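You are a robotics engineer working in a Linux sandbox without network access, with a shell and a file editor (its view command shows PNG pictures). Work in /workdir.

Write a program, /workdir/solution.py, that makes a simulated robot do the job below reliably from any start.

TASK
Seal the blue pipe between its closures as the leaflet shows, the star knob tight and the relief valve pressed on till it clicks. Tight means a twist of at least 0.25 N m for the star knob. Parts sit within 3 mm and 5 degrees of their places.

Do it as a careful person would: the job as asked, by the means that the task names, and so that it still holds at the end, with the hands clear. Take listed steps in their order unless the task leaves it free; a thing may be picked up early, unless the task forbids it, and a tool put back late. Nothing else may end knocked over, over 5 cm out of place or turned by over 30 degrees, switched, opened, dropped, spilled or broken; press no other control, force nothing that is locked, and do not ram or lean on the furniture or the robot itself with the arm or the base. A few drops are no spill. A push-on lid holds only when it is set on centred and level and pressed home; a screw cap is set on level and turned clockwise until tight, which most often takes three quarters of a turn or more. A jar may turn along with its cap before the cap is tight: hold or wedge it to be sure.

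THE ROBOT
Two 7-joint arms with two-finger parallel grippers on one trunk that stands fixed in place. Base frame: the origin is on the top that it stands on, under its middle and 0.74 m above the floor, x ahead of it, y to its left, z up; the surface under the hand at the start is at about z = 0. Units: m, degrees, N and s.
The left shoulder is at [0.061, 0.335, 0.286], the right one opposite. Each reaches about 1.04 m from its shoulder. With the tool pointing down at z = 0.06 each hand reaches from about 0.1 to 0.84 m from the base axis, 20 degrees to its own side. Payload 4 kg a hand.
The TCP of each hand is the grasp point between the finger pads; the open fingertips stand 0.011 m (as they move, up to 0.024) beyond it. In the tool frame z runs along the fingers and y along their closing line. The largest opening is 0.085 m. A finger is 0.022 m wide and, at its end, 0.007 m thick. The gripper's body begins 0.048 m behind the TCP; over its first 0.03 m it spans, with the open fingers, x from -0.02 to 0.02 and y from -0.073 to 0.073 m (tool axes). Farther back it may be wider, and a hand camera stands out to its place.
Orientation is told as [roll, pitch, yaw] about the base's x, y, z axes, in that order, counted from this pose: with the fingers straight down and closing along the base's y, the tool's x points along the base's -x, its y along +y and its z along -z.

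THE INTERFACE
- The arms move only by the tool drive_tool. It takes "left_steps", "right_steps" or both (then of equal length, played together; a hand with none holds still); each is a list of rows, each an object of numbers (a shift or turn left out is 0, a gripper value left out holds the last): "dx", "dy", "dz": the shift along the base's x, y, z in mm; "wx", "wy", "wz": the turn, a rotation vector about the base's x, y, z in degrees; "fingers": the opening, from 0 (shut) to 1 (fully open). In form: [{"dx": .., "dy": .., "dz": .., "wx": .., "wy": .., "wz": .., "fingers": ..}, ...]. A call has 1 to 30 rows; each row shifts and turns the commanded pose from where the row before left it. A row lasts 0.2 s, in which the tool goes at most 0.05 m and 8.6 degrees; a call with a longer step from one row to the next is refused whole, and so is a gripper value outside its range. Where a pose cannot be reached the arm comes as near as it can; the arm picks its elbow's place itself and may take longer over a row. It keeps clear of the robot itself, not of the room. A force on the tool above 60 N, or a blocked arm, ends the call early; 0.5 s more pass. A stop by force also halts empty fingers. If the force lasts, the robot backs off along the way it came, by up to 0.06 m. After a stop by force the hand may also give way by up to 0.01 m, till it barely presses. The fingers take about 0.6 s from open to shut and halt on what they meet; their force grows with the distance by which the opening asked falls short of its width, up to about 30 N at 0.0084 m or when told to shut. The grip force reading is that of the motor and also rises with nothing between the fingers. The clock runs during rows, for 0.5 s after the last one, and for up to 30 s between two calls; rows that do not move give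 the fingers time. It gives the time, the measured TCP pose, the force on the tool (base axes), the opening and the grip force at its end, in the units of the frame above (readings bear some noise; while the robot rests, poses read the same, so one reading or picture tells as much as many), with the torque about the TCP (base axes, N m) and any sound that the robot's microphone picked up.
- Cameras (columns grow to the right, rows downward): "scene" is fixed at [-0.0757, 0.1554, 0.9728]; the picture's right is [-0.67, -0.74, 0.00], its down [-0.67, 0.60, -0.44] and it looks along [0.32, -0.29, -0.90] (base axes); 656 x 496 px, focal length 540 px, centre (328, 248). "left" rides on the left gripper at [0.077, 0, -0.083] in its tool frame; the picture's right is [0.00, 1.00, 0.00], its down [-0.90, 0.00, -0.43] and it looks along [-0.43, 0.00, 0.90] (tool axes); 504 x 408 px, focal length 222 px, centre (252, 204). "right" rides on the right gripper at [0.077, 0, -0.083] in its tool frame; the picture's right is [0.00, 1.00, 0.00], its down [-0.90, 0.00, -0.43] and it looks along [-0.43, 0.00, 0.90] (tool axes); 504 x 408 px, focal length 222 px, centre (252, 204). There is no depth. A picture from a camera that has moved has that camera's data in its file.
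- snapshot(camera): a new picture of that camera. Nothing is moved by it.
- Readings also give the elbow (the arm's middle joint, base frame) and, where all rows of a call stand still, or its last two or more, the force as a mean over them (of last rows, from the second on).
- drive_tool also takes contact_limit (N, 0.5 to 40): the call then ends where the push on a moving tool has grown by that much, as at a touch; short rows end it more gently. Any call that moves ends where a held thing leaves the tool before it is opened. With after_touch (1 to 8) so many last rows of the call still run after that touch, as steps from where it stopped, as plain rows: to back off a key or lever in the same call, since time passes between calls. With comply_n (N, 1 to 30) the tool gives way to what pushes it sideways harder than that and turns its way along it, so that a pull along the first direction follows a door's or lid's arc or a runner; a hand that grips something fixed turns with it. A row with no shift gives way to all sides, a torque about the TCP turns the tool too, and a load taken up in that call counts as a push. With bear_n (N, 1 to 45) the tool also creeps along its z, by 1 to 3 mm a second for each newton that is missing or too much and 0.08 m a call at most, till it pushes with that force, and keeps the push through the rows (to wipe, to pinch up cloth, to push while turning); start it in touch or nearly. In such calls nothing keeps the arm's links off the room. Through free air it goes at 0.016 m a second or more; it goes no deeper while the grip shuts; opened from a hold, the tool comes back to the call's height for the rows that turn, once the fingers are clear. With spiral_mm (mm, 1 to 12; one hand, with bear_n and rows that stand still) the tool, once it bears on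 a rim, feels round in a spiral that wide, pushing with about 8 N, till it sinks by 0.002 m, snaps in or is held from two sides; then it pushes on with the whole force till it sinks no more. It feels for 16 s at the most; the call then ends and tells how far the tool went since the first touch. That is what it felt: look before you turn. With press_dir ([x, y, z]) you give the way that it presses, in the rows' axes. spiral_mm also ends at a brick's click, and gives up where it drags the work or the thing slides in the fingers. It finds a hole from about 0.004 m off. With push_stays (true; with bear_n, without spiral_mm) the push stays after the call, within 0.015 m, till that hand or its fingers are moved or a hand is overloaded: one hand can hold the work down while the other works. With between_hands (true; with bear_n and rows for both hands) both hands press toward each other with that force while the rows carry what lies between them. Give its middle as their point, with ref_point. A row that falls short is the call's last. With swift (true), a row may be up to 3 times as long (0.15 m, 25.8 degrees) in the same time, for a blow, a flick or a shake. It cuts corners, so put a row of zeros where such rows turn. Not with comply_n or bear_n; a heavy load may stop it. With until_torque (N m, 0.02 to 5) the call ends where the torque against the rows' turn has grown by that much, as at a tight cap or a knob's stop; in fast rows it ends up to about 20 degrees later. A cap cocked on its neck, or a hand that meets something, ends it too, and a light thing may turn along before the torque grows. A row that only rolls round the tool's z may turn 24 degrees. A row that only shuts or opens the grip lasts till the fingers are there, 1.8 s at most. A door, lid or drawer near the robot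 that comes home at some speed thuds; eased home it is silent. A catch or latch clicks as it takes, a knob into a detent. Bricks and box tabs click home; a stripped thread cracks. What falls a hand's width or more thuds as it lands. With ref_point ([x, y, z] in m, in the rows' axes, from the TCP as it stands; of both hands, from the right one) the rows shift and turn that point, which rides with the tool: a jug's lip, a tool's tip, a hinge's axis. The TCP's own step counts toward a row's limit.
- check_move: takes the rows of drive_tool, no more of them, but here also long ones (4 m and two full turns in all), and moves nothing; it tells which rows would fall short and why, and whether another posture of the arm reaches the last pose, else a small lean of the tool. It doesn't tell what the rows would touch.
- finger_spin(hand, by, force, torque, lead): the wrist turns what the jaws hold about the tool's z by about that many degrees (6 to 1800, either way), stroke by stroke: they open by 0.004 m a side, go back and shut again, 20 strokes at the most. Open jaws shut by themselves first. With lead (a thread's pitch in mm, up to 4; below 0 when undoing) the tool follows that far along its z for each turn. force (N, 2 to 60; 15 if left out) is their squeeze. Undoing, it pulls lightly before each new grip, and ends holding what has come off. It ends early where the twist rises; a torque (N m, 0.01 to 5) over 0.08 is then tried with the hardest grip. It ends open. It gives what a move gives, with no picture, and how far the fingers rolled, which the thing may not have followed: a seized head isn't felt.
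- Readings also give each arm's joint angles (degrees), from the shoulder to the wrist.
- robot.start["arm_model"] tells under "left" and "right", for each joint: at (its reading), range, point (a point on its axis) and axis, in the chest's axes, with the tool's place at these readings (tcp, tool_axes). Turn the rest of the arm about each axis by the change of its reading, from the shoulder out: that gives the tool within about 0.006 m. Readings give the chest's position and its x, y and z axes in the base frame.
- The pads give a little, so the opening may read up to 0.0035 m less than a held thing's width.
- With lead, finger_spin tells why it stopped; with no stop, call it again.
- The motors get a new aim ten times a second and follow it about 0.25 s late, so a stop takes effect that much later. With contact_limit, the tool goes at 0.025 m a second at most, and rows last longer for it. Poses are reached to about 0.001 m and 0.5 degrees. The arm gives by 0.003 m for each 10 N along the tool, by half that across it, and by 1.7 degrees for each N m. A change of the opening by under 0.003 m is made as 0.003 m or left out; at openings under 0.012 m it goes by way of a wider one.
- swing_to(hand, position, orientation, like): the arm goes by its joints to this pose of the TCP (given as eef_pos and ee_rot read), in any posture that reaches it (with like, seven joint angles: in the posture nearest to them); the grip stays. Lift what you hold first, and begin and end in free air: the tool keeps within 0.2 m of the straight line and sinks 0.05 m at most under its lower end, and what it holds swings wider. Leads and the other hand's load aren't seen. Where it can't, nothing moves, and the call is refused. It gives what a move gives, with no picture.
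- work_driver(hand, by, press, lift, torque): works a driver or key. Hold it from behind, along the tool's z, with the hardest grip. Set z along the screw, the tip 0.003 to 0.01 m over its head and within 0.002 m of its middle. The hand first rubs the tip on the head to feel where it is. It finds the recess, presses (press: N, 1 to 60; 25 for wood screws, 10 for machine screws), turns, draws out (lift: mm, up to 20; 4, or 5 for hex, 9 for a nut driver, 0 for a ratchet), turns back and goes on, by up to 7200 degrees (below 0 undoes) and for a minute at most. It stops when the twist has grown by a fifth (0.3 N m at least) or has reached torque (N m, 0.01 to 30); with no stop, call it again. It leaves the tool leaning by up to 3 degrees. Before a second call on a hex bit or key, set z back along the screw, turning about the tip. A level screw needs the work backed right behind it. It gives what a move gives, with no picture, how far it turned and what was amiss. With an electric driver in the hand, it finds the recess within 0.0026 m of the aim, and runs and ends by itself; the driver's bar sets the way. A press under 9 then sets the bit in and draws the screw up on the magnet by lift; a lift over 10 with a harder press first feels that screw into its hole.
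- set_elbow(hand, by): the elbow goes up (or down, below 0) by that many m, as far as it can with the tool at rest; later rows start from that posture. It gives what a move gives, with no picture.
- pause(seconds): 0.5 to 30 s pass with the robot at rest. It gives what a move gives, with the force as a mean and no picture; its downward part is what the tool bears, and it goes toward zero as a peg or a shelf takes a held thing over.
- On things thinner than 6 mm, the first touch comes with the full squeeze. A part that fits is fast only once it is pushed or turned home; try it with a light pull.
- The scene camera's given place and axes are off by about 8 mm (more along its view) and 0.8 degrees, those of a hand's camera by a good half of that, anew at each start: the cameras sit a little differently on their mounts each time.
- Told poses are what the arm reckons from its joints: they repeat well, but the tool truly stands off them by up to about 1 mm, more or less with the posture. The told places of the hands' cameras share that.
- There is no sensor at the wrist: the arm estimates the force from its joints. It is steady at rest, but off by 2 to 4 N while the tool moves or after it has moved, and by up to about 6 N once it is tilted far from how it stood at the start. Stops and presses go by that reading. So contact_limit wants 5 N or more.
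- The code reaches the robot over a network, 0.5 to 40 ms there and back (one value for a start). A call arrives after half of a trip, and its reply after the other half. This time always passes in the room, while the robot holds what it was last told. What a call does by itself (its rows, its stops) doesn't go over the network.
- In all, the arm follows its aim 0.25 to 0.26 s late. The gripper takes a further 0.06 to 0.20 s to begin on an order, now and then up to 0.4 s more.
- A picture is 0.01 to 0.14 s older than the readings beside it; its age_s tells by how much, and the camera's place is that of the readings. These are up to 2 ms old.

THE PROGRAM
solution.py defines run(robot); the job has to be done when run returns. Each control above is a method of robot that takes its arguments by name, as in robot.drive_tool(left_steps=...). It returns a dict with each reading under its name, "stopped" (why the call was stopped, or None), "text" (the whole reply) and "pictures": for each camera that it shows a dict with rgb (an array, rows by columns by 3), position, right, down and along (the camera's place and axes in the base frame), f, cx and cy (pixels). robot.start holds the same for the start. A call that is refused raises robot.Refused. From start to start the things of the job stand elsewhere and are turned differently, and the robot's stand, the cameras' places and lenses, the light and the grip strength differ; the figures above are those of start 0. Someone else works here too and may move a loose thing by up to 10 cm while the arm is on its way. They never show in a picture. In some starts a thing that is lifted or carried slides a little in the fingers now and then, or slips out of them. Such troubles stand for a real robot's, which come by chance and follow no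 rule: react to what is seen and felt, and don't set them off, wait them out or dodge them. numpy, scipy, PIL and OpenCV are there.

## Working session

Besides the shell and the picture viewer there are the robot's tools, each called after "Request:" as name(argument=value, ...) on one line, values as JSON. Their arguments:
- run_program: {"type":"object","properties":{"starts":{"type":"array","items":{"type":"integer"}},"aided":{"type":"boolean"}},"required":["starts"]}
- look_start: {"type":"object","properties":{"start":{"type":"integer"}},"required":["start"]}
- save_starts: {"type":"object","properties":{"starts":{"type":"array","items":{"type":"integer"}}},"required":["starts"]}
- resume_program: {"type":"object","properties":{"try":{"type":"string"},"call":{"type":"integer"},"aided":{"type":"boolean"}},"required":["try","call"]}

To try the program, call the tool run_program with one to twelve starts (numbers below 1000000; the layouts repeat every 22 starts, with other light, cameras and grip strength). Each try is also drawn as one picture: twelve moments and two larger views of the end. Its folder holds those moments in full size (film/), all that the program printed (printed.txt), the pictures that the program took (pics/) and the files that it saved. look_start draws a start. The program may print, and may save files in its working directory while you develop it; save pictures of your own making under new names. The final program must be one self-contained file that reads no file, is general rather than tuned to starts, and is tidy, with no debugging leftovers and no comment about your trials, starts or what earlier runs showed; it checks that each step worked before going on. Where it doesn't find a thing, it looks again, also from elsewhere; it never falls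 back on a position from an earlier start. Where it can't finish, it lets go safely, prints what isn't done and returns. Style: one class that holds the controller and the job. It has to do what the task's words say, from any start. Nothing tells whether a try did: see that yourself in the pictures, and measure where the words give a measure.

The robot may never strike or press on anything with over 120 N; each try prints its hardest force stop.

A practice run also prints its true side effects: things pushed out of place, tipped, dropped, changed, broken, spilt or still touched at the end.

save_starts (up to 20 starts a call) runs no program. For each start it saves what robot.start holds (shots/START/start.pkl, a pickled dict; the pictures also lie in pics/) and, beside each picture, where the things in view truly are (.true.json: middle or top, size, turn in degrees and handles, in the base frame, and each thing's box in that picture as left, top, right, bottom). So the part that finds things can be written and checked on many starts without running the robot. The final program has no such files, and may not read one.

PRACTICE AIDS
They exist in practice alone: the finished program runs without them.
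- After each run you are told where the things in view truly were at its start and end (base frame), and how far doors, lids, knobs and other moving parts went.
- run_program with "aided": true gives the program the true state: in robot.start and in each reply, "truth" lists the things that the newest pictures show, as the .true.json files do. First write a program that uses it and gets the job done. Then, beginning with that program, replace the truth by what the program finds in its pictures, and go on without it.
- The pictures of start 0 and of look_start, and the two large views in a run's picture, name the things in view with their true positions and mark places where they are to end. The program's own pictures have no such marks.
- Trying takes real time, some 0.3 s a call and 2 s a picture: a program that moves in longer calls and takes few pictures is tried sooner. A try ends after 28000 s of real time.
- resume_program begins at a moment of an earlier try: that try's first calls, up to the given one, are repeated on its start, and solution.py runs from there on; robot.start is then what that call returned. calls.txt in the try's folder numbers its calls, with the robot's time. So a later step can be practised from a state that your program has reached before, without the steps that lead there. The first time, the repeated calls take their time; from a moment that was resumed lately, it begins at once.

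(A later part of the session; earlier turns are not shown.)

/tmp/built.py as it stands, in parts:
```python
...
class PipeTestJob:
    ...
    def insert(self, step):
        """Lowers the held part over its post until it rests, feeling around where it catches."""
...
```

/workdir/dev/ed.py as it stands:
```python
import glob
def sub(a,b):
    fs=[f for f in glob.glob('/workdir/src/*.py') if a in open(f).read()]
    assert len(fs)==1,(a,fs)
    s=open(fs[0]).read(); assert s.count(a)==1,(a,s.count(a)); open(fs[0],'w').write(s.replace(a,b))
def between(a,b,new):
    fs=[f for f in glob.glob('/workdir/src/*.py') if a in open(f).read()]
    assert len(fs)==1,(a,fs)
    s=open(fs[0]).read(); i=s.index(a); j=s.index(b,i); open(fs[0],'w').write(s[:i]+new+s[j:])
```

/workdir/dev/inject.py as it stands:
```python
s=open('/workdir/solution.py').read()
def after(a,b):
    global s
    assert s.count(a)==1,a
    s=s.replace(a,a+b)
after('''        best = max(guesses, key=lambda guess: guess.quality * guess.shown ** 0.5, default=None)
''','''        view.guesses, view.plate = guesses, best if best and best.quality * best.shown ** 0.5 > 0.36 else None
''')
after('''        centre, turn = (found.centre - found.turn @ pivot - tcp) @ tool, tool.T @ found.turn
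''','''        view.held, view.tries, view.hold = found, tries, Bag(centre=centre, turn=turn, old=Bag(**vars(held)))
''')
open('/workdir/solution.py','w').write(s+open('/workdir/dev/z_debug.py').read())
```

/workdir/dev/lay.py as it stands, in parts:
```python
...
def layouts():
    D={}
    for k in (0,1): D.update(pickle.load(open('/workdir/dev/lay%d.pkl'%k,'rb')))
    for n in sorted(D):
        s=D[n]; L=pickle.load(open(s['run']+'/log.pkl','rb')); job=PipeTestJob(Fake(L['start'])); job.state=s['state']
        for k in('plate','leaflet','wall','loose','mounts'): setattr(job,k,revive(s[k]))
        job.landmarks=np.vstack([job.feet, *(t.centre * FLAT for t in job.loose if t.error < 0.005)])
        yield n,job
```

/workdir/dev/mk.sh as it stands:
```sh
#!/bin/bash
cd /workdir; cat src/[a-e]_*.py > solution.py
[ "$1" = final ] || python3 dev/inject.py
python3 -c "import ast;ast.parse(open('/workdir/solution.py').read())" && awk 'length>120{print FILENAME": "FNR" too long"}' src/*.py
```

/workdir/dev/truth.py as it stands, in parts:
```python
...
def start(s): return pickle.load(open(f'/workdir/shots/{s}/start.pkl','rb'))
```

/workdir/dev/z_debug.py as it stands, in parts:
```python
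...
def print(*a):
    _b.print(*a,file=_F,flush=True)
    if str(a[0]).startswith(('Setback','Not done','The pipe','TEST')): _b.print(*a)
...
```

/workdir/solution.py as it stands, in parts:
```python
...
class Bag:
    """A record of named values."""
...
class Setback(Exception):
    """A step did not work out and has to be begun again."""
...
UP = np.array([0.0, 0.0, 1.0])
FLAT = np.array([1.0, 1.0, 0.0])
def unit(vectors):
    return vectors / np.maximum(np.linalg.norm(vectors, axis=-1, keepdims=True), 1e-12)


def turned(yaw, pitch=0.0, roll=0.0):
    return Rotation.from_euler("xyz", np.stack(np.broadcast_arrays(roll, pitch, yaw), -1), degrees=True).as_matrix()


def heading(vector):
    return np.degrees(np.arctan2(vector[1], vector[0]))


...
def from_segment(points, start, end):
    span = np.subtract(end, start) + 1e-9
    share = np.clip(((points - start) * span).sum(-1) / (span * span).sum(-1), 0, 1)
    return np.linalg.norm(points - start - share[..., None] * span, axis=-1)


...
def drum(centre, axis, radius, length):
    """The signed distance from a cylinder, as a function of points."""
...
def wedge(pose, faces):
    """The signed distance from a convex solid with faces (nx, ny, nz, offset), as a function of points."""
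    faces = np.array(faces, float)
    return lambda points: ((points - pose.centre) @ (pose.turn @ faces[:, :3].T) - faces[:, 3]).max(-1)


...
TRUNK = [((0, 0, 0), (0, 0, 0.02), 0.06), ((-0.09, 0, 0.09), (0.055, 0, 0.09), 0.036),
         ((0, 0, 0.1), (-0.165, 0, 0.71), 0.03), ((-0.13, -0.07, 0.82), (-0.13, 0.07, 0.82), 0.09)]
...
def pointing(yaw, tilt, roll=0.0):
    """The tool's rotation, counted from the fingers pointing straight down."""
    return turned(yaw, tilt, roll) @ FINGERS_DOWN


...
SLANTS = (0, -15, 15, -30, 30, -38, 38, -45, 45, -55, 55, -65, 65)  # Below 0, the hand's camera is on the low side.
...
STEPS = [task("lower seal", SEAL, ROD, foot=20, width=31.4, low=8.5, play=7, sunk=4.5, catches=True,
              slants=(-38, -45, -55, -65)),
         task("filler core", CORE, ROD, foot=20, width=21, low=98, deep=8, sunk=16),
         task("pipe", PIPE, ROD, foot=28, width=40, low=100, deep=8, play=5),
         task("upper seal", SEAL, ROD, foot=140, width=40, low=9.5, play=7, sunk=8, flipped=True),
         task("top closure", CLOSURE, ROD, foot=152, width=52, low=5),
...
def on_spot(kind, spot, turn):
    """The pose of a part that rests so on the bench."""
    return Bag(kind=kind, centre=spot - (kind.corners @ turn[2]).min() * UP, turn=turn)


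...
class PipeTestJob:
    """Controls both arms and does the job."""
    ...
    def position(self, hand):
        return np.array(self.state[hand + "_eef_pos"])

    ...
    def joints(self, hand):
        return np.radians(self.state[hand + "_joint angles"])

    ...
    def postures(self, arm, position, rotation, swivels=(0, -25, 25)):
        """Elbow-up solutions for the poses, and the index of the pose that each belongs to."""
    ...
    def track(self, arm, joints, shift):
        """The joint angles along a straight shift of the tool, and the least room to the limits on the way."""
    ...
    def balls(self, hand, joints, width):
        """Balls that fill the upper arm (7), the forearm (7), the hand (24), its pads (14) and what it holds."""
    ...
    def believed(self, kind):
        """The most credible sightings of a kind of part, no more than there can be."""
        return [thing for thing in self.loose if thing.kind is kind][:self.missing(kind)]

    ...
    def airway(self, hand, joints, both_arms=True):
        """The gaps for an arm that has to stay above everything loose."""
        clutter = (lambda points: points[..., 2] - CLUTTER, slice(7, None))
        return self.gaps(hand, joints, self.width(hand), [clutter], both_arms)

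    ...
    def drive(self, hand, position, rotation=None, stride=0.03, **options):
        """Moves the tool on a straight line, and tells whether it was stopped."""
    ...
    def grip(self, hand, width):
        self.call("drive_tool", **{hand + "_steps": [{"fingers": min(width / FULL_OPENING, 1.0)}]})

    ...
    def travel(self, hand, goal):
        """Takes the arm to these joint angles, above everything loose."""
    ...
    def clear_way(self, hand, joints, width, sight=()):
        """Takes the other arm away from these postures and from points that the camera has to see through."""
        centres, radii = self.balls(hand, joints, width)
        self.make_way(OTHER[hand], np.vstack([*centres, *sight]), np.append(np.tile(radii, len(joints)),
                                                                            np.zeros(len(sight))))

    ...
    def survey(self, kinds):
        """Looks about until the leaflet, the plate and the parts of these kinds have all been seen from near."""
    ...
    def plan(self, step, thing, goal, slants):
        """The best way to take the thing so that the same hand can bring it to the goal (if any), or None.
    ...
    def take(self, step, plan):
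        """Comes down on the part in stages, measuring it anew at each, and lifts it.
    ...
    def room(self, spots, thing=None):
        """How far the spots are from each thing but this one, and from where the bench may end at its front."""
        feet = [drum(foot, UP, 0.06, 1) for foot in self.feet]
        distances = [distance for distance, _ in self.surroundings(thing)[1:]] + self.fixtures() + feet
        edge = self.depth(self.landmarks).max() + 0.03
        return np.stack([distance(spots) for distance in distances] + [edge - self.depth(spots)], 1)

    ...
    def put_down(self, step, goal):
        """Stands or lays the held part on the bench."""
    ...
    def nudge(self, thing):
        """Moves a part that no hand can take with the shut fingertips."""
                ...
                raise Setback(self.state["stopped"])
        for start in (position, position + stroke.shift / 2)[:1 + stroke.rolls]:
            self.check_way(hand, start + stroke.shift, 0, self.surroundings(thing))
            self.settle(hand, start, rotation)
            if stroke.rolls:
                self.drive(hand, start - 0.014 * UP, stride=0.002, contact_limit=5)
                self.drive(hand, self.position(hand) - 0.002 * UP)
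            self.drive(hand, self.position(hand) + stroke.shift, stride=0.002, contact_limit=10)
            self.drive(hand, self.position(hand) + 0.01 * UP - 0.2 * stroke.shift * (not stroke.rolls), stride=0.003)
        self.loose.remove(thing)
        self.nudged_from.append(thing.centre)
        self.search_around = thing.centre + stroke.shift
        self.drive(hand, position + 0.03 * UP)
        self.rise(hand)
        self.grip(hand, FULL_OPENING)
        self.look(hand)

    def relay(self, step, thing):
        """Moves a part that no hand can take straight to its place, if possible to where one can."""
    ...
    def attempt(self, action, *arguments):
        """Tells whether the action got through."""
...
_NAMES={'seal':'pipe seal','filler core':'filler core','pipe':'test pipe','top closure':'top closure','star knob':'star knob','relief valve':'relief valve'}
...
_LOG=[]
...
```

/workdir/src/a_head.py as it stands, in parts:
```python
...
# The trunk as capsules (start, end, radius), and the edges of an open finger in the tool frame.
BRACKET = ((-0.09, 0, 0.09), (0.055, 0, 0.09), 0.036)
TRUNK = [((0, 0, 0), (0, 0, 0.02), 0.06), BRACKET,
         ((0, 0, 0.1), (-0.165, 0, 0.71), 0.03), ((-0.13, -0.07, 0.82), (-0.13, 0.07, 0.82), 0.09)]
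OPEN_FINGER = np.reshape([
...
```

View /tmp/w.png

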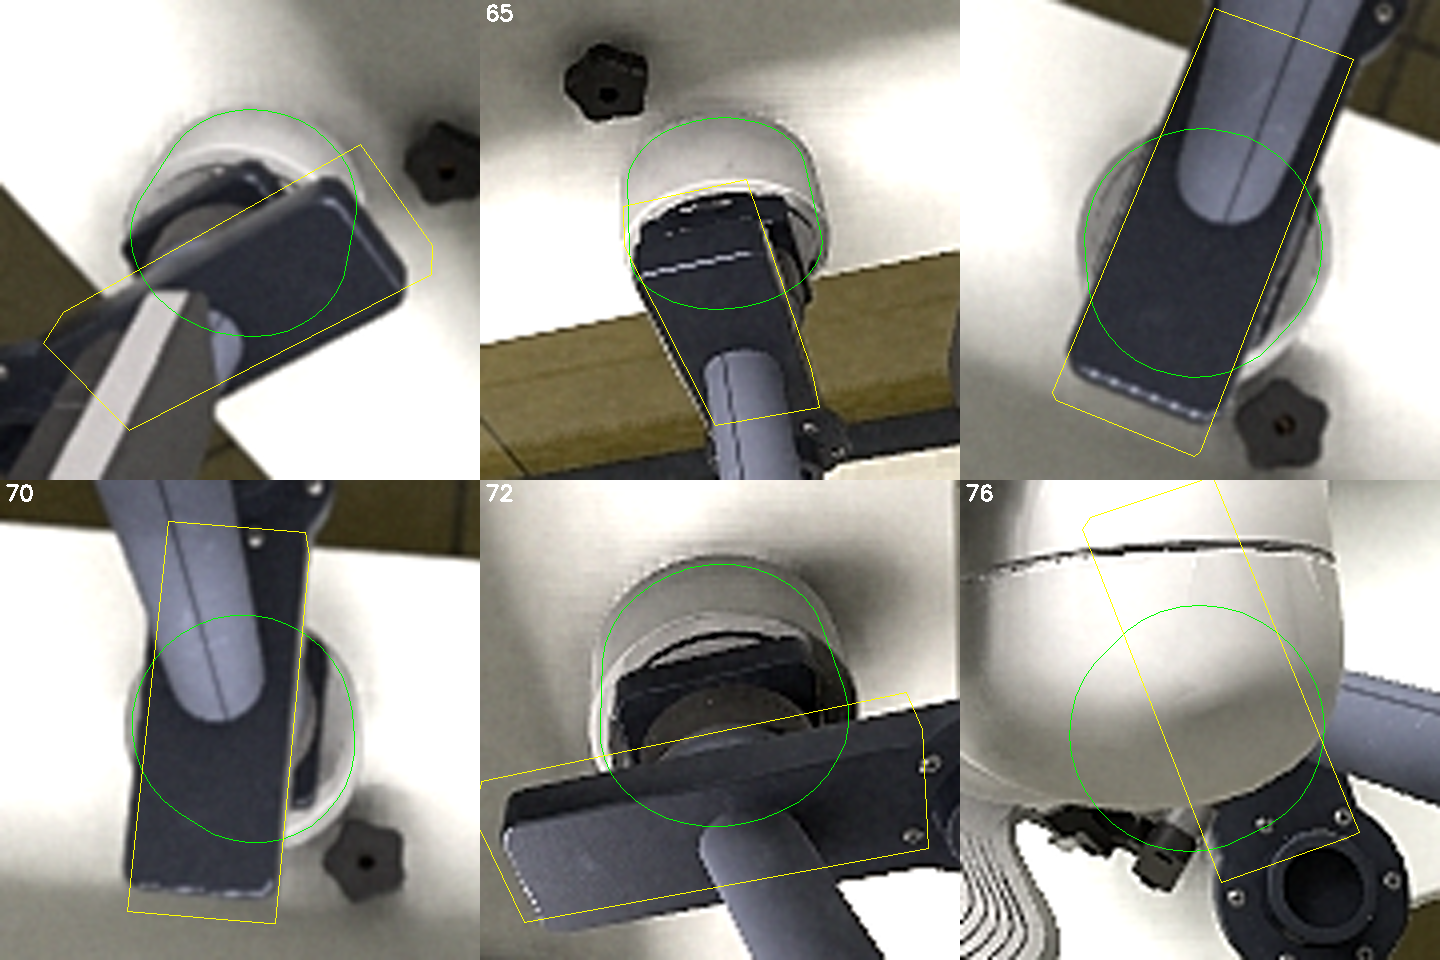

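```bash
cd /workdir; tail -25 dev/z_debug.py; cat > dev/z_probe.py <<'EOF'


# ---- test: how near the trunk does check_move let the hand come
def _assemble(s,step):
    hand='right'
    for yaw,tilt in ((180,0),(90,0),(0,35),(0,60)):
        R=pointing(yaw,tilt); P=np.array([.2,-.02,.27])
        J,_=s.postures(s.arms[hand],P[None],R[None])
        if not len(J): print('PROBE none',yaw,tilt); continue
        J=J[np.argmax(s.airway(hand,J,False).min(1))]
        s.clear_way(hand,J[None],.085); s.grip(hand,0); s.travel(hand,J)
        for x,y in [(x,0) for x in (.13,.115,.1,.09,.08,.07,.05)]+[(.03,y) for y in (-.1,-.085,-.07,-.06,-.05,-.03)]:
            d=np.array([x,y,0])-s.position(hand)*FLAT; dz=.03-s.position(hand)[2]
            rows=[dict(dx=1000*d[0],dy=1000*d[1])]+[dict(dz=1000*dz/12)]*12
            try: r=s.robot.check_move(**{hand+'_steps':rows}); t=r['text']
            except s.robot.Refused as e: t='REFUSED '+str(e)
            j=s.track(s.arms[hand],s.joints(hand)[None],d)[0][0,-1]; path=s.track(s.arms[hand],j[None],dz*UP)[0][0]
            c,rad=s.balls(hand,path,0)
            old=min((from_segment(c,a,b)-rad-r0).min() for a,b,r0 in TRUNK)
            O=Bag(centre=0,turn=np.eye(3))
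            new=min((wedge(O,[(1,0,0,.073),(-1,0,0,.11),(0,1,0,.027),(0,-1,0,.027),(0,0,1,.107),(0,0,-1,-.083)])(c)-rad).min(),(drum(0*UP,UP,.05,.08)(c)-rad).min(),(from_segment(c,*TRUNK[2][:2])-rad-.03).min())
            print('PROBE',yaw,tilt,x,y,'old %.0f new %.0f'%(1000*old,1000*new),t[:330].replace('\n',' '))
    raise SystemExit
PipeTestJob.assemble=_assemble
_run2=_run
def _run(robot):
    try: _run2(robot)
    except SystemExit: pass
EOF
dev/mk.sh; cat dev/z_probe.py >> solution.py
```

```text
        held=s.held and dict(kind=s.held.kind.name,hand=s.held.hand,centre=s.held.centre,turn=s.held.turn,tc=s.held.centre,tt=s.held.turn),seated=len(s.seated),plate=s.plate and (s.plate.centre,s.plate.turn)))
    t=_time.process_time(); v=_old_look(s,camera,picture); out=[]
    if camera in HANDS: _LOG[-1]['mount']=(s.mounts[camera].origin,s.mounts[camera].axes)
    err=_err
    if v.plate: out.append('plate q%.2f s%.2f u%.1f %s yaw%.1f%s'%(v.plate.quality,v.plate.shown,1000*v.plate.error,1000*v.plate.centre[:2],heading(v.plate.turn[:,0]),err(v.plate.centre+.0935*UP,'bottom closure')))
    else: out.append('noplate %s'%[(round(float(g.quality),2),round(g.shown,2)) for g in v.guesses])
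    if s.held and s.held.hand==camera:
        h=s.held; out.append('HELD q%s s%.2f d%s r%s%s'%([round(float(x),2) for x in np.reshape([x.quality for x in v.tries],(7,-1)).max(1)],v.held.shown,1000*(v.hold.centre-v.hold.old.centre),np.degrees(np.cross(v.hold.old.turn[:,2],v.hold.turn[:,2])),err(s.position(camera)+s.rotation(camera)@v.hold.centre,_NAMES[h.kind.name]))+(' ADOPT' if h.centre is v.hold.centre else '')+' now'+err(s.position(camera)+s.rotation(camera)@h.centre,_NAMES[h.kind.name]))
    print('   LOOK %d %s %.1fs'%(_n[0],camera,_time.process_time()-t),' | '.join(out))
    if not s.held: print('        ',' | '.join('%s%s%s p%d q%.2f l%.2f u%.1f%s'%('*' if x.in_sight else '',x.kind.name.split()[-1],(1000*x.centre[:2]).round(),angle_between(x.turn[:,2],UP),x.credit,x.lead,1000*x.error,err(x.centre,_NAMES.get(x.kind.name)) if x.in_sight else '') for x in s.loose))
    _V[0]=v
    return v
_old_look=PipeTestJob.look; PipeTestJob.look=_look
def _plan(s,r,step,thing,goal,*a):
    if not hasattr(thing,"error") or not goal or goal.centre[2]<step.foot or not hasattr(goal,"turn") or hasattr(goal,"kind"): return
    print('  PLAN',step.name,1000*thing.centre,'none' if not r else '%s cost %.2f pick %.2f drop %.2f tilt %.0f slant %.0f'%(r.hold.hand,r.cost,r.pick.cost,r.drop.cost,angle_between(r.pick.rotation[:,2],-UP),angle_between(r.drop.rotation[:,2],-UP)),r and np.degrees(r.pick.path[0]))
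_wrap('plan',_plan)
_wrap('assemble',before=lambda s,step:print('STEP',step.name,s.state['time_s']))
_wrap('lower',lambda s,r,step,*a:print('      foot %.1f (rest %.1f)'%(1000*s.foot_height(),1000*step.rest)))
_wrap('settle',lambda s,r,hand,*a:print('      joints',np.degrees(s.joints(hand))))
_wrap('inspect',lambda s,r,step,*a:print('      SEAT %s foot %.1f (rest %.1f, home %.1f) q%.2f s%.2f'%(step.name,1000*r.foot,1000*step.rest,1000*step.foot,r.quality,r.shown),1000*(r.centre-s.place(step).centre)[:2],'tilt %.0f'%angle_between(r.turn[:,2],step.turn[:,2]),_err(r.centre,_NAMES[step.kind.name])))
_run=run
def run(robot):
    try: _run(robot)
    finally: print('PEAK MB',__import__('resource').getrusage(0).ru_maxrss//1024); _pickle.dump(dict(log=_LOG,start={k:v for k,v in robot.start.items() if k!='pictures'}),open('log.pkl','wb'))
```

Request:
run_program(starts=[105], aided=true)

```text
start 105: the program ran to its end; ended at 56 s after 73 calls; force stops 0; side effects: none; picture: runs/050_start105/film.png
truly, at the start (base frame, m): bottom closure middle [0.181, 0.196, 0.094], turned 144.0 degrees; pipe seal middle [-0.037, 0.335, 0.008], turned -122.0 degrees; filler core middle [0.192, 0.355, 0.065], turned -72.0 degrees; test pipe middle [0.122, 0.438, 0.06], turned -61.0 degrees; pipe seal middle [0.149, -0.047, 0.008], turned -91.0 degrees; top closure middle [-0.013, -0.114, 0.01], turned -83.0 degrees; star knob middle [0.09, 0.056, 0.012], turned -80.0 degrees; relief valve middle [0.255, -0.121, 0.011], turned 146.0 degrees; leaflet middle [0.461, 0.255, 0.133], turned -99.0 degrees; reagent bottle middle [0.54, -0.29, 0.078], turned -105.0 degrees
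truly, at the end (base frame, m): bottom closure middle [0.181, 0.196, 0.094], turned 144.0 degrees; pipe seal middle [-0.037, 0.335, 0.008], turned -122.0 degrees; filler core middle [0.192, 0.355, 0.065], turned -72.0 degrees; test pipe middle [0.122, 0.438, 0.06], turned -61.0 degrees; pipe seal middle [0.149, -0.047, 0.008], turned -91.0 degrees; top closure middle [-0.013, -0.114, 0.01], turned -83.0 degrees; star knob middle [0.09, 0.056, 0.012], turned -80.0 degrees; relief valve middle [0.255, -0.121, 0.011], turned 146.0 degrees; core peg middle [0.192, 0.355, 0.016], turned -72.0 degrees; leaflet middle [0.461, 0.255, 0.133], turned -99.0 degrees
```

```bash
cd /workdir; grep PROBE runs/050_start105/debug.txt | cut -c1-330
```

```text
PROBE 180 0 0.13 0 old -7 new -2 every row is in reach
PROBE 180 0 0.115 0 old -15 new -2 every row is in reach
PROBE 180 0 0.1 0 old -20 new -2 every row is in reach
PROBE 180 0 0.09 0 old -20 new -3 every row is in reach
PROBE 180 0 0.08 0 old -26 new -13 every row is in reach
PROBE 180 0 0.07 0 old -34 new -23 every row is in reach
PROBE 180 0 0.05 0 old -40 new -31 right hand would fall short: row 10, 11, 12, 13 (row 10: the arm would meet the robot's body; short by 0.016 m and 0.0 degrees; no clear posture reaches the last pose from here)
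PROBE 180 0 0.03 -0.1 old -0 new 7 every row is in reach
PROBE 180 0 0.03 -0.085 old -14 new -8 right hand would fall short: row 13 (row 13: the arm would meet the robot's body; short by 0.006 m and 0.0 degrees; no clear posture reaches the last pose from here; it does with the tool turned by [0.0, 15.0, 0.0] degrees about the base axes)
PROBE 180 0 0.03 -0.07 old -28 new -22 right hand would fall short: row 12, 13 (row 12: the arm would meet the robot's body; short by 0.009 m and 0.0 degrees; no clear posture reaches the last pose from here; it does with the tool turned by [0.0, 15.0, 0.0] degrees about the base axes)
PROBE 180 0 0.03 -0.06 old -35 new -22 right hand would fall short: row 12, 13 (row 12: the arm would meet the robot's body; short by 0.02 m and 0.0 degrees; no clear posture reaches the last pose from here)
PROBE 180 0 0.03 -0.05 old -40 new -22 right hand would fall short: row 11, 12, 13 (row 11: the arm would meet the robot's body; short by 0.013 m and 0.0 degrees; no clear posture reaches the last pose from here)
PROBE 180 0 0.03 -0.03 old -40 new -29 right hand would fall short: row 7, 8, 9, 10, 11, 12, 13 (row 7: the arm would meet the robot's body; short by 0.011 m and 0.0 degrees; no clear posture reaches the last pose from here)
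PROBE 90 0 0.13 0 old -23 new -9 every row is in reach
PROBE 90 0 0.115 0 old -35 new -22 every row is in reach
PROBE 90 0 0.1 0 old -41 new -22 every row is in reach
PROBE 90 0 0.09 0 old -41 new -22 right hand would fall short: row 13 (row 13: the arm would meet the robot's body; short by 0.008 m and 0.0 degrees; no clear posture reaches the last pose from here; it does with the tool turned by [-11.0, 11.0, 0.0] degrees about the base axes)
PROBE 90 0 0.08 0 old -44 new -27 right hand would fall short: row 13 (row 13: the arm would meet the robot's body; short by 0.019 m and 0.0 degrees; no clear posture reaches the last pose from here; it does with the tool turned by [-11.0, 11.0, 0.0] degrees about the base axes)
PROBE 90 0 0.07 0 old -50 new -29 right hand would fall short: row 11, 12, 13 (row 11: the arm would meet the robot's body; short by 0.01 m and 0.0 degrees; no clear posture reaches the last pose from here; it does with the tool turned by [-21.0, 21.0, 0.0] degrees about the base axes)
PROBE 90 0 0.05 0 old -50 new -45 right hand would fall short: row 7, 8, 9, 10, 11, 12, 13 (row 7: the arm would meet the robot's body; short by 0.01 m and 0.0 degrees; no clear posture reaches the last pose from here)
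PROBE 90 0 0.03 -0.1 old 13 new 14 every row is in reach
PROBE 90 0 0.03 -0.085 old 0 new -1 every row is in reach
PROBE 90 0 0.03 -0.07 old -11 new -8 every row is in reach
PROBE 90 0 0.03 -0.06 old -17 new -14 right hand would fall short: row 13 (row 13: the arm would meet the robot's body; short by 0.005 m and 0.0 degrees; no clear posture reaches the last pose from here; it does with the tool turned by [0.0, 15.0, 0.0] degrees about the base axes)
PROBE 90 0 0.03 -0.05 old -20 new -18 right hand would fall short: row 11, 12, 13 (row 11: the arm would meet the robot's body; short by 0.005 m and 0.0 degrees; no clear posture reaches the last pose from here)
PROBE 90 0 0.03 -0.03 old -29 new -20 right hand would fall short: row 6, 7, 8, 9, 10, 11, 12, 13 (row 6: the arm would meet the robot's body; short by 0.02 m and 0.0 degrees; no clear posture reaches the last pose from here)
PROBE 0 35 0.13 0 old 18 new 29 every row is in reach
PROBE 0 35 0.115 0 old 3 new 21 every row is in reach
PROBE 0 35 0.1 0 old -12 new 6 every row is in reach
PROBE 0 35 0.09 0 old -22 new -4 every row is in reach
PROBE 0 35 0.08 0 old -32 new -11 every row is in reach
PROBE 0 35 0.07 0 old -38 new -12 right hand would fall short: row 12, 13 (row 12: the arm would meet the robot's body; short by 0.016 m and 0.0 degrees; another posture of the arm reaches the last pose)
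PROBE 0 35 0.05 0 old -38 new -26 right hand would fall short: row 10, 11, 12, 13 (row 10: the arm would meet the robot's body; short by 0.02 m and 0.0 degrees; no clear posture reaches the last pose from here)
PROBE 0 35 0.03 -0.1 old 1 new 7 every row is in reach
PROBE 0 35 0.03 -0.085 old -13 new -8 every row is in reach
PROBE 0 35 0.03 -0.07 old -26 new -20 every row is in reach
PROBE 0 35 0.03 -0.06 old -33 new -20 right hand would fall short: row 12, 13 (row 12: the arm would meet the robot's body; short by 0.014 m and 0.0 degrees; no clear posture reaches the last pose from here)
PROBE 0 35 0.03 -0.05 old -38 new -20 right hand would fall short: row 11, 12, 13 (row 11: the arm would meet the robot's body; short by 0.006 m and 0.0 degrees; no clear posture reaches the last pose from here)
PROBE 0 35 0.03 -0.03 old -39 new -25 right hand would fall short: row 9, 10, 11, 12, 13 (row 9: the arm would meet the robot's body; short by 0.01 m and 0.0 degrees; no clear posture reaches the last pose from here)
PROBE 0 60 0.13 0 old 14 new 32 every row is in reach
PROBE 0 60 0.115 0 old -1 new 17 every row is in reach
PROBE 0 60 0.1 0 old -15 new 2 every row is in reach
PROBE 0 60 0.09 0 old -24 new -8 every row is in reach
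PROBE 0 60 0.08 0 old -31 new -14 right hand would fall short: row 13 (row 13: the arm would meet the robot's body; short by 0.021 m and 0.0 degrees; another posture of the arm reaches the last pose)
PROBE 0 60 0.07 0 old -35 new -14 right hand would fall short: row 12, 13 (row 12: the arm would meet the robot's body; short by 0.017 m and 0.0 degrees; no clear posture reaches the last pose from here; it does with the tool turned by [11.0, -21.0, -18.0] degrees about the base axes)
PROBE 0 60 0.05 0 old -37 new -20 right hand would fall short: row 10, 11, 12, 13 (row 10: the arm would meet the robot's body; short by 0.021 m and 0.0 degrees; no clear posture reaches the last pose from here)
PROBE 0 60 0.03 -0.1 old 11 new 7 every row is in reach
PROBE 0 60 0.03 -0.085 old -0 new 2 every row is in reach
PROBE 0 60 0.03 -0.07 old -10 new 2 every row is in reach
PROBE 0 60 0.03 -0.06 old -14 new -1 right hand would fall short: row 12, 13 (row 12: the arm would meet the robot's body; short by 0.014 m and 0.0 degrees; no clear posture reaches the last pose from here)
PROBE 0 60 0.03 -0.05 old -18 new -11 right hand would fall short: row 12, 13 (row 12: the arm would meet the robot's body; short by 0.022 m and 0.0 degrees; no clear posture reaches the last pose from here)
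PROBE 0 60 0.03 -0.03 old -36 new -27 right hand would fall short: row 9, 10, 11, 12, 13 (row 9: the arm would meet the robot's body; short by 0.009 m and 0.0 degrees; no clear posture reaches the last pose from here)
```

```bash
cd /workdir; python3 - <<'EOF'
import sys; sys.path.insert(0,'/workdir/dev')
from ed import *
sub('''BRACKET = ((-0.09, 0, 0.09), (0.055, 0, 0.09), 0.036)
TRUNK = [((0, 0, 0), (0, 0, 0.02), 0.06), BRACKET,
         ((0, 0, 0.1), (-0.165, 0, 0.71), 0.03), ((-0.13''','''BRACKET = ((-0.095, 0, 0.095), (0.052, 0, 0.095), 0.032)
TRUNK = [((0, 0, 0), (0, 0, 0.025), 0.051), BRACKET, ((0, 0, 0.1), (-0.165, 0, 0.71), 0.03),
         ((-0.13''')
EOF
grep -n -A3 "^BRACKET" src/a_head.py
cd dev; (time timeout 570 python3 y1.py 0 120 > /tmp/y1_0.txt) 2>&1 | grep real & timeout 570 python3 y1.py 1 120 > /tmp/y1_1.txt; wait; cat /tmp/y1_?.txt | awk '{print $3,$4}' | sort | uniq -c; cat /tmp/y1_?.txt | grep -v direct | sort -k3,4
```

```text
107:BRACKET = ((-0.095, 0, 0.095), (0.052, 0, 0.095), 0.032)
108-TRUNK = [((0, 0, 0), (0, 0, 0.025), 0.051), BRACKET, ((0, 0, 0.1), (-0.165, 0, 0.71), 0.03),
109-         ((-0.13, -0.07, 0.82), (-0.13, 0.07, 0.82), 0.09)]
110-OPEN_FINGER = np.reshape([
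real	1m36.309s
     19 closure direct
      1 closure ok
      2 knob FAIL
     24 knob direct
      1 knob ok
     25 pipe direct
      1 pipe ok
     22 seal direct
      4 seal ok
      1 valve FAIL
     14 valve direct
      6 valve ok
75 12 closure ok [[103, 17], [95, 61]] 10s
31 16 knob FAIL [[-5, -70], [-5, -70], [-5, -70]] 40s
41 20 knob FAIL [[43, -65], [43, -65], [43, -65]] 38s
105 17 knob ok [[63, -49], [105, 25]] 16s
2 18 pipe ok [[-56, 54], [-136, 25]] 15s
102 8 seal ok [[73, 5], [86, -79]] 14s
61 11 seal ok [[88, -32], [55, -63]] 14s
9 18 seal ok [[83, 29], [124, -45]] 18s
95 6 seal ok [[76, -14], [93, 69]] 14s
25 4 valve FAIL [[-10, -80], [10, -70], [-10, -80], [10, -70], [-10, -80], [10, -70], [-10, -80], [10, -70]] 11s
11 7 valve ok [[110, -26], [117, -46]] 3s
7 19 valve ok [[33, -72], [50, -86]] 2s
76 6 valve ok [[-8, 105], [-8, 127]] 3s
78 3 valve ok [[-13, 86], [-20, 107]] 2s
81 12 valve ok [[-19, 79], [-7, 98]] 1s
93 5 valve ok [[52, -69], [70, -81]] 1s
```

```bash
cd /workdir; cat > dev/z_trunk.py <<'EOF'


# ---- test: parts are shoved to the trunk and then have to be fetched
def _tr(name): return [(np.round(1000*np.array(x['centre'])).tolist(),x.get('tilt')) for x in _LOG[-1]['truth'] or [] if x['name']==_NAMES[name]]
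_old_strokes=PipeTestJob.strokes
def _one(s,st,target,rng):
    s.survey([st.kind]); t=[t for t in s.believed(st.kind) if t.turn[2]@st.turn[2]>-0.5][0]
    for a in rng.permutation([-70,-50,-30,0,30,50,70]):
        spot=target+.08*turned(heading(target)+a)[:,0]
        if s.room(spot[None],t).min()<.04: continue
        goal=on_spot(st.kind,spot,st.turn); p=s.plan(st,t,goal,SLANTS)
        if p: break
    else: print('TEST no spot',st.name); return
    s.take(st,p); s.put_down(st,goal); s.survey([st.kind])
    t=min(s.believed(st.kind),key=lambda t:np.linalg.norm(t.centre-spot))
    def strokes(s,thing):
        d=(target-thing.centre)*FLAT; way=unit(d); c=thing.kind.corners@thing.turn.T
        yield Bag(start=((c@way).min()-.016)*way+(.005-thing.centre[2])*UP,shift=d+.009*way,rolls=False,cost=0,end=target)
    PipeTestJob.strokes=strokes
    try: s.nudge(t)
    finally: PipeTestJob.strokes=_old_strokes
    s.nudged_from=[]; print('TEST shoved',st.name,1000*target,_tr(st.kind.name))
    for k in range(6):
        def fetch():
            s.survey([st.kind]); t=min(s.believed(st.kind),key=lambda t:np.linalg.norm(t.centre-target))
            print('TEST at',1000*t.centre,_tr(st.kind.name))
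            if np.linalg.norm(t.centre[:2])>.15: return
            s.relay(st,t); raise Setback('again')
        if s.attempt(fetch): print('TEST freed',st.name,k); return
        if s.held: s.attempt(s.recover,st)
    print('TEST STUCK',st.name)
def _assemble(s,step):
    rng=np.random.default_rng(int(1e4*abs(s.robot.start['left_eef_pos'][0])))
    for k in (3,4,5):
        r=STEPS[k].kind.radius; a=rng.uniform(-60,60)
        if not s.attempt(_one,s,STEPS[k],(.058+r)*turned(a)[:,0],rng): s.attempt(s.recover,STEPS[k],True)
    raise SystemExit
PipeTestJob.assemble=_assemble
_run2=_run
def _run(robot):
    try: _run2(robot)
    except SystemExit: pass
EOF
python3 - <<'EOF'
import sys; sys.path.insert(0,'/workdir/dev')
from ed import *
sub('''            self.drive(hand, self.position(hand) + 0.01 * UP - 0.2 * stroke.shift * (not stroke.rolls), stride=0.003)
''','''            self.drive(hand, self.position(hand) + 0.01 * UP - 0.2 * stroke.shift * (not stroke.rolls), stride=0.003)
''')
EOF
dev/mk.sh; cat dev/z_trunk.py >> solution.py
```

```text
(no output)
```

Request:
run_program(starts=[105,1,2,3,5,8], aided=true)

```text
start 105: the program ran to its end; ended at 141 s after 76 calls; force stops 0; side effects: none; picture: runs/051_start105/film.png
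truly, at the start (base frame, m): bottom closure middle [0.181, 0.196, 0.094], turned 144.0 degrees; pipe seal middle [-0.037, 0.335, 0.008], turned -122.0 degrees; filler core middle [0.192, 0.355, 0.065], turned -72.0 degrees; test pipe middle [0.122, 0.438, 0.06], turned -61.0 degrees; pipe seal middle [0.149, -0.047, 0.008], turned -91.0 degrees; top closure middle [-0.013, -0.114, 0.01], turned -83.0 degrees; star knob middle [0.09, 0.056, 0.012], turned -80.0 degrees; relief valve middle [0.255, -0.121, 0.011], turned 146.0 degrees; leaflet middle [0.461, 0.255, 0.133], turned -99.0 degrees; reagent bottle middle [0.54, -0.29, 0.078], turned -105.0 degrees
truly, at the end (base frame, m): bottom closure middle [0.181, 0.196, 0.094], turned 144.0 degrees; pipe seal middle [-0.037, 0.335, 0.008], turned -122.0 degrees; filler core middle [0.192, 0.355, 0.065], turned -72.0 degrees; test pipe middle [0.122, 0.438, 0.06], turned -61.0 degrees; pipe seal middle [0.148, 0.034, 0.008], turned -120.0 degrees; top closure middle [-0.013, -0.114, 0.01], turned -83.0 degrees; star knob middle [0.054, 0.049, 0.012], turned -121.0 degrees; relief valve middle [0.255, -0.121, 0.011], turned 146.0 degrees; core peg middle [0.192, 0.355, 0.016], turned -72.0 degrees
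Setback: no hand gets to the seal
Setback: there is no free way for the left arm
TEST shoved star knob [55.1 53.8  0. ] [([54.0, 49.0, 12.0], 0)]
TEST at [54.5 48.7 11.5] [([54.0, 49.0, 12.0], 0)]
Setback: no hand gets to the star knob
TEST at [54.5 48.7 11.5] [([54.0, 49.0, 12.0], 0)]
Setback: no hand gets to the star knob
TEST at [54.5 48.7 11.5] [([54.0, 49.0, 12.0], 0)]
Setback: no hand gets to the star knob
TEST at [54.5 48.7 11.5] [([54.0, 49.0, 12.0], 0)]
Setback: no hand gets to the star knob
TEST at [54.5 48.7 11.5] [([54.0, 49.0, 12.0], 0)]
Setback: no hand gets to the star knob
TEST at [54.5 48.7 11.5] [([54.0, 49.0, 12.0], 0)]
Setback: no hand gets to the star knob
TEST STUCK star knob

start 1: the program ran to its end; ended at 371 s after 190 calls; force stops 0; side effects: none; picture: runs/051_start1/film.png
truly, at the start (base frame, m): bottom closure middle [0.179, 0.08, 0.094], turned 104.0 degrees; pipe seal middle [0.166, 0.234, 0.008], turned -52.0 degrees; filler core middle [0.267, 0.328, 0.065], turned -75.0 degrees; test pipe middle [0.185, 0.314, 0.06], turned -52.0 degrees; pipe seal middle [0.204, -0.081, 0.008], turned -112.0 degrees; top closure middle [0.126, -0.164, 0.01], turned -18.0 degrees; star knob middle [0.332, -0.086, 0.012], turned -75.0 degrees; leaflet middle [0.51, 0.09, 0.133], turned -99.0 degrees; reagent bottle middle [0.59, -0.34, 0.078], turned -105.0 degrees; core peg middle [0.267, 0.328, 0.016], turned -75.0 degrees
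truly, at the end (base frame, m): bottom closure middle [0.179, 0.08, 0.094], turned 104.0 degrees; pipe seal middle [0.166, 0.234, 0.008], turned -52.0 degrees; filler core middle [0.267, 0.328, 0.065], turned -75.0 degrees; test pipe middle [0.185, 0.314, 0.06], turned -52.0 degrees; pipe seal middle [0.076, 0.104, 0.008], turned -133.0 degrees; top closure middle [0.308, 0.151, 0.01], turned 98.0 degrees; star knob middle [0.302, 0.053, 0.012], turned -115.0 degrees; leaflet middle [0.51, 0.09, 0.133], turned -99.0 degrees; core peg middle [0.267, 0.328, 0.016], turned -75.0 degrees
Setback: no hand gets to the seal
TEST shoved top closure [83.6 -7.7 -0. ] [([90.0, 2.0, 10.0], 0)]
TEST at [89.6  1.6 10. ] [([90.0, 2.0, 10.0], 0)]
Setback: again
TEST at [307.6 151.   10. ] [([308.0, 151.0, 10.0], 0)]
TEST freed top closure 1
TEST shoved star knob [ 60.7 -47.4  -0. ] [([61.0, -44.0, 12.0], 0)]
TEST at [ 60.7 -43.5  11.5] [([61.0, -44.0, 12.0], 0)]
Setback: again
TEST at [85.8 -2.4 11.5] [([86.0, -3.0, 12.0], 0)]
Setback: again
TEST at [83.2 47.4 11.5] [([83.0, 47.0, 12.0], 0)]
Setback: again
TEST at [301.3  52.9  11.5] [([302.0, 53.0, 12.0], 0)]
TEST freed star knob 3

start 2: the program ran to its end; ended at 337 s after 172 calls; force stops 0; side effects: none; picture: runs/051_start2/film.png
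truly, at the start (base frame, m): bottom closure middle [0.209, 0.013, 0.094], turned -110.0 degrees; pipe seal middle [0.029, 0.245, 0.008], turned 88.0 degrees; filler core middle [0.053, 0.139, 0.065], turned -82.0 degrees; test pipe middle [0.163, 0.208, 0.06], turned 48.0 degrees; pipe seal middle [0.079, -0.102, 0.008], turned -110.0 degrees; top closure middle [-0.008, -0.205, 0.01], turned -102.0 degrees; star knob middle [0.242, -0.171, 0.012], turned -91.0 degrees; relief valve middle [0.147, -0.269, 0.02], turned -102.0 degrees; leaflet middle [0.416, -0.059, 0.133], turned -97.0 degrees; reagent bottle middle [0.54, -0.39, 0.078], turned -105.0 degrees; retain box middle [0.54, -0.57, 0.038], turned -93.0 degrees
truly, at the end (base frame, m): bottom closure middle [0.209, 0.013, 0.094], turned -110.0 degrees; pipe seal middle [0.029, 0.245, 0.008], turned 88.0 degrees; filler core middle [0.053, 0.139, 0.065], turned -82.0 degrees; test pipe middle [0.163, 0.208, 0.06], turned 48.0 degrees; pipe seal middle [0.063, -0.019, 0.008], turned -63.0 degrees; top closure middle [0.124, -0.156, 0.01], turned 24.0 degrees; star knob middle [0.043, 0.06, 0.012], turned 39.0 degrees; relief valve middle [0.147, -0.269, 0.02], turned -102.0 degrees; core peg middle [0.053, 0.139, 0.016], turned -82.0 degrees; leaflet middle [0.416, -0.059, 0.133], turned -97.0 degrees; retain box middle [0.54, -0.57, 0.038], turned -93.0 degrees
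TEST shoved upper seal [ 52.9 -57.3  -0. ] [([29.0, 245.0, 8.0], 0), ([43.0, -56.0, 8.0], 180)]
TEST at [ 43.  -55.4   8. ] [([29.0, 245.0, 8.0], 0), ([43.0, -56.0, 8.0], 180)]
Setback: no hand gets to the seal
TEST at [ 43.  -55.4   8. ] [([29.0, 245.0, 8.0], 0), ([43.0, -56.0, 8.0], 180)]
Setback: no hand gets to the seal
TEST at [ 43.  -55.4   8. ] [([29.0, 245.0, 8.0], 0), ([43.0, -56.0, 8.0], 180)]
Setback: no hand gets to the seal
TEST at [ 43.  -55.4   8. ] [([29.0, 245.0, 8.0], 0), ([43.0, -56.0, 8.0], 180)]
Setback: no hand gets to the seal
TEST at [ 43.  -55.4   8. ] [([29.0, 245.0, 8.0], 0), ([43.0, -56.0, 8.0], 180)]
Setback: no hand gets to the seal
TEST at [ 43.  -55.4   8. ] [([29.0, 245.0, 8.0], 0), ([43.0, -56.0, 8.0], 180)]
Setback: no hand gets to the seal
TEST STUCK upper seal
TEST shoved top closure [ 44.6 -71.2  -0. ] []
TEST at [ 54.6 -65.1  10. ] [([55.0, -65.0, 10.0], 0)]
Setback: again
TEST at [109.1  56.3  10. ] [([110.0, 56.0, 10.0], 0)]
Setback: again
TEST at [ 123.7 -156.    10. ] [([124.0, -156.0, 10.0], 0)]
TEST freed top closure 2
TEST shoved star knob [47.9 60.3  0. ] [([43.0, 60.0, 12.0], 0)]
TEST at [43.2 59.  11.5] [([43.0, 60.0, 12.0], 0)]
Setback: no hand gets to the star knob
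TEST at [43.2 59.  11.5] [([43.0, 60.0, 12.0], 0)]
Setback: no hand gets to the star knob
TEST at [43.2 59.  11.5] [([43.0, 60.0, 12.0], 0)]
Setback: no hand gets to the star knob
TEST at [43.2 59.  11.5] [([43.0, 60.0, 12.0], 0)]
Setback: no hand gets to the star knob
TEST at [43.2 59.  11.5] [([43.0, 60.0, 12.0], 0)]
Setback: no hand gets to the star knob
TEST at [43.2 59.  11.5] [([43.0, 60.0, 12.0], 0)]
Setback: no hand gets to the star knob
TEST STUCK star knob

start 3: the program ran to its end; ended at 113 s after 64 calls; force stops 0; side effects: none; picture: runs/051_start3/film.png
truly, at the start (base frame, m): bottom closure middle [0.27, -0.331, 0.094], turned 102.0 degrees; pipe seal middle [0.142, -0.236, 0.008], turned -107.0 degrees; filler core middle [0.175, -0.117, 0.065], turned -59.0 degrees; test pipe middle [0.059, -0.143, 0.06], turned -29.0 degrees; pipe seal middle [0.36, -0.502, 0.008], turned -64.0 degrees; top closure middle [0.417, -0.557, 0.01], turned -21.0 degrees; star knob middle [0.425, -0.392, 0.012], turned -25.0 degrees; relief valve middle [0.439, -0.47, 0.011], turned 23.0 degrees; leaflet middle [0.431, -0.103, 0.133], turned -35.0 degrees
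truly, at the end (base frame, m): 
Setback: the seal slipped out of the hand
Setback: stopped in row 3 (right hand): the force on the tool changed by as much as was asked; the commanded pose now lies on the row's line, as far along as the tool got
Setback: no hand gets to the star knob

start 5: the program ran to its end; ended at 8 s after 4 calls; force stops 0; side effects: none; picture: runs/051_start5/film.png
truly, at the start (base frame, m): bottom closure middle [0.172, 0.024, 0.094], turned -76.0 degrees; pipe seal middle [0.035, 0.15, 0.008], turned -109.0 degrees; filler core middle [0.221, 0.171, 0.065], turned -86.0 degrees; test pipe middle [0.158, 0.341, 0.06], turned -49.0 degrees; pipe seal middle [0.058, -0.095, 0.008], turned -60.0 degrees; top closure middle [0.011, -0.196, 0.01], turned 5.0 degrees; star knob middle [0.3, -0.117, 0.012], turned -115.0 degrees; relief valve middle [0.136, -0.115, 0.011], turned 151.0 degrees; leaflet middle [0.43, 0.18, 0.133], turned -102.0 degrees; reagent bottle middle [0.54, -0.39, 0.078], turned -105.0 degrees; core peg middle [0.221, 0.171, 0.016], turned -86.0 degrees
truly, at the end (base frame, m): bottom closure middle [0.172, 0.024, 0.094], turned -76.0 degrees; pipe seal middle [0.035, 0.15, 0.008], turned -109.0 degrees; filler core middle [0.221, 0.171, 0.065], turned -86.0 degrees; test pipe middle [0.158, 0.341, 0.06], turned -49.0 degrees; pipe seal middle [0.058, -0.095, 0.008], turned -60.0 degrees; top closure middle [0.011, -0.196, 0.01], turned 5.0 degrees; star knob middle [0.3, -0.117, 0.012], turned -115.0 degrees; relief valve middle [0.136, -0.115, 0.011], turned 151.0 degrees; leaflet middle [0.43, 0.18, 0.133], turned -102.0 degrees; core peg middle [0.221, 0.171, 0.016], turned -86.0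 degrees
TEST no spot upper seal
TEST no spot top closure
TEST no spot star knob

start 8: the program ran to its end; ended at 192 s after 97 calls; force stops 0; side effects: none; picture: runs/051_start8/film.png
truly, at the start (base frame, m): bottom closure middle [0.265, -0.132, 0.094], turned -154.0 degrees; pipe seal middle [0.223, 0.007, 0.008], turned 155.0 degrees; test pipe middle [0.089, 0.216, 0.06], turned -115.0 degrees; pipe seal middle [0.039, -0.196, 0.008], turned -97.0 degrees; top closure middle [0.182, -0.377, 0.01], turned -54.0 degrees; star knob middle [0.263, -0.258, 0.012], turned -111.0 degrees; relief valve middle [0.179, -0.262, 0.02], turned -86.0 degrees; leaflet middle [0.482, -0.092, 0.133], turned -87.0 degrees; reagent bottle middle [0.59, -0.54, 0.078], turned -105.0 degrees; retain box middle [0.59, -0.72, 0.038], turned -93.0 degrees
truly, at the end (base frame, m): bottom closure middle [0.265, -0.132, 0.094], turned -154.0 degrees; pipe seal middle [0.223, 0.007, 0.008], turned 155.0 degrees; test pipe middle [0.089, 0.216, 0.06], turned -115.0 degrees; top closure middle [0.091, -0.176, 0.01], turned 56.0 degrees; star knob middle [0.263, -0.258, 0.012], turned -111.0 degrees; relief valve middle [0.179, -0.262, 0.02], turned -86.0 degrees; leaflet middle [0.482, -0.092, 0.133], turned -87.0 degrees
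Setback: no hand gets to the seal
TEST shoved top closure [ 69.7 -46.9  -0. ] [([73.0, -57.0, 10.0], 0)]
TEST at [ 73.  -56.9  10. ] [([73.0, -57.0, 10.0], 0)]
Setback: again
TEST at [  90.4 -176.4   10. ] [([91.0, -176.0, 10.0], 0)]
TEST freed top closure 1
TEST no spot star knob
```

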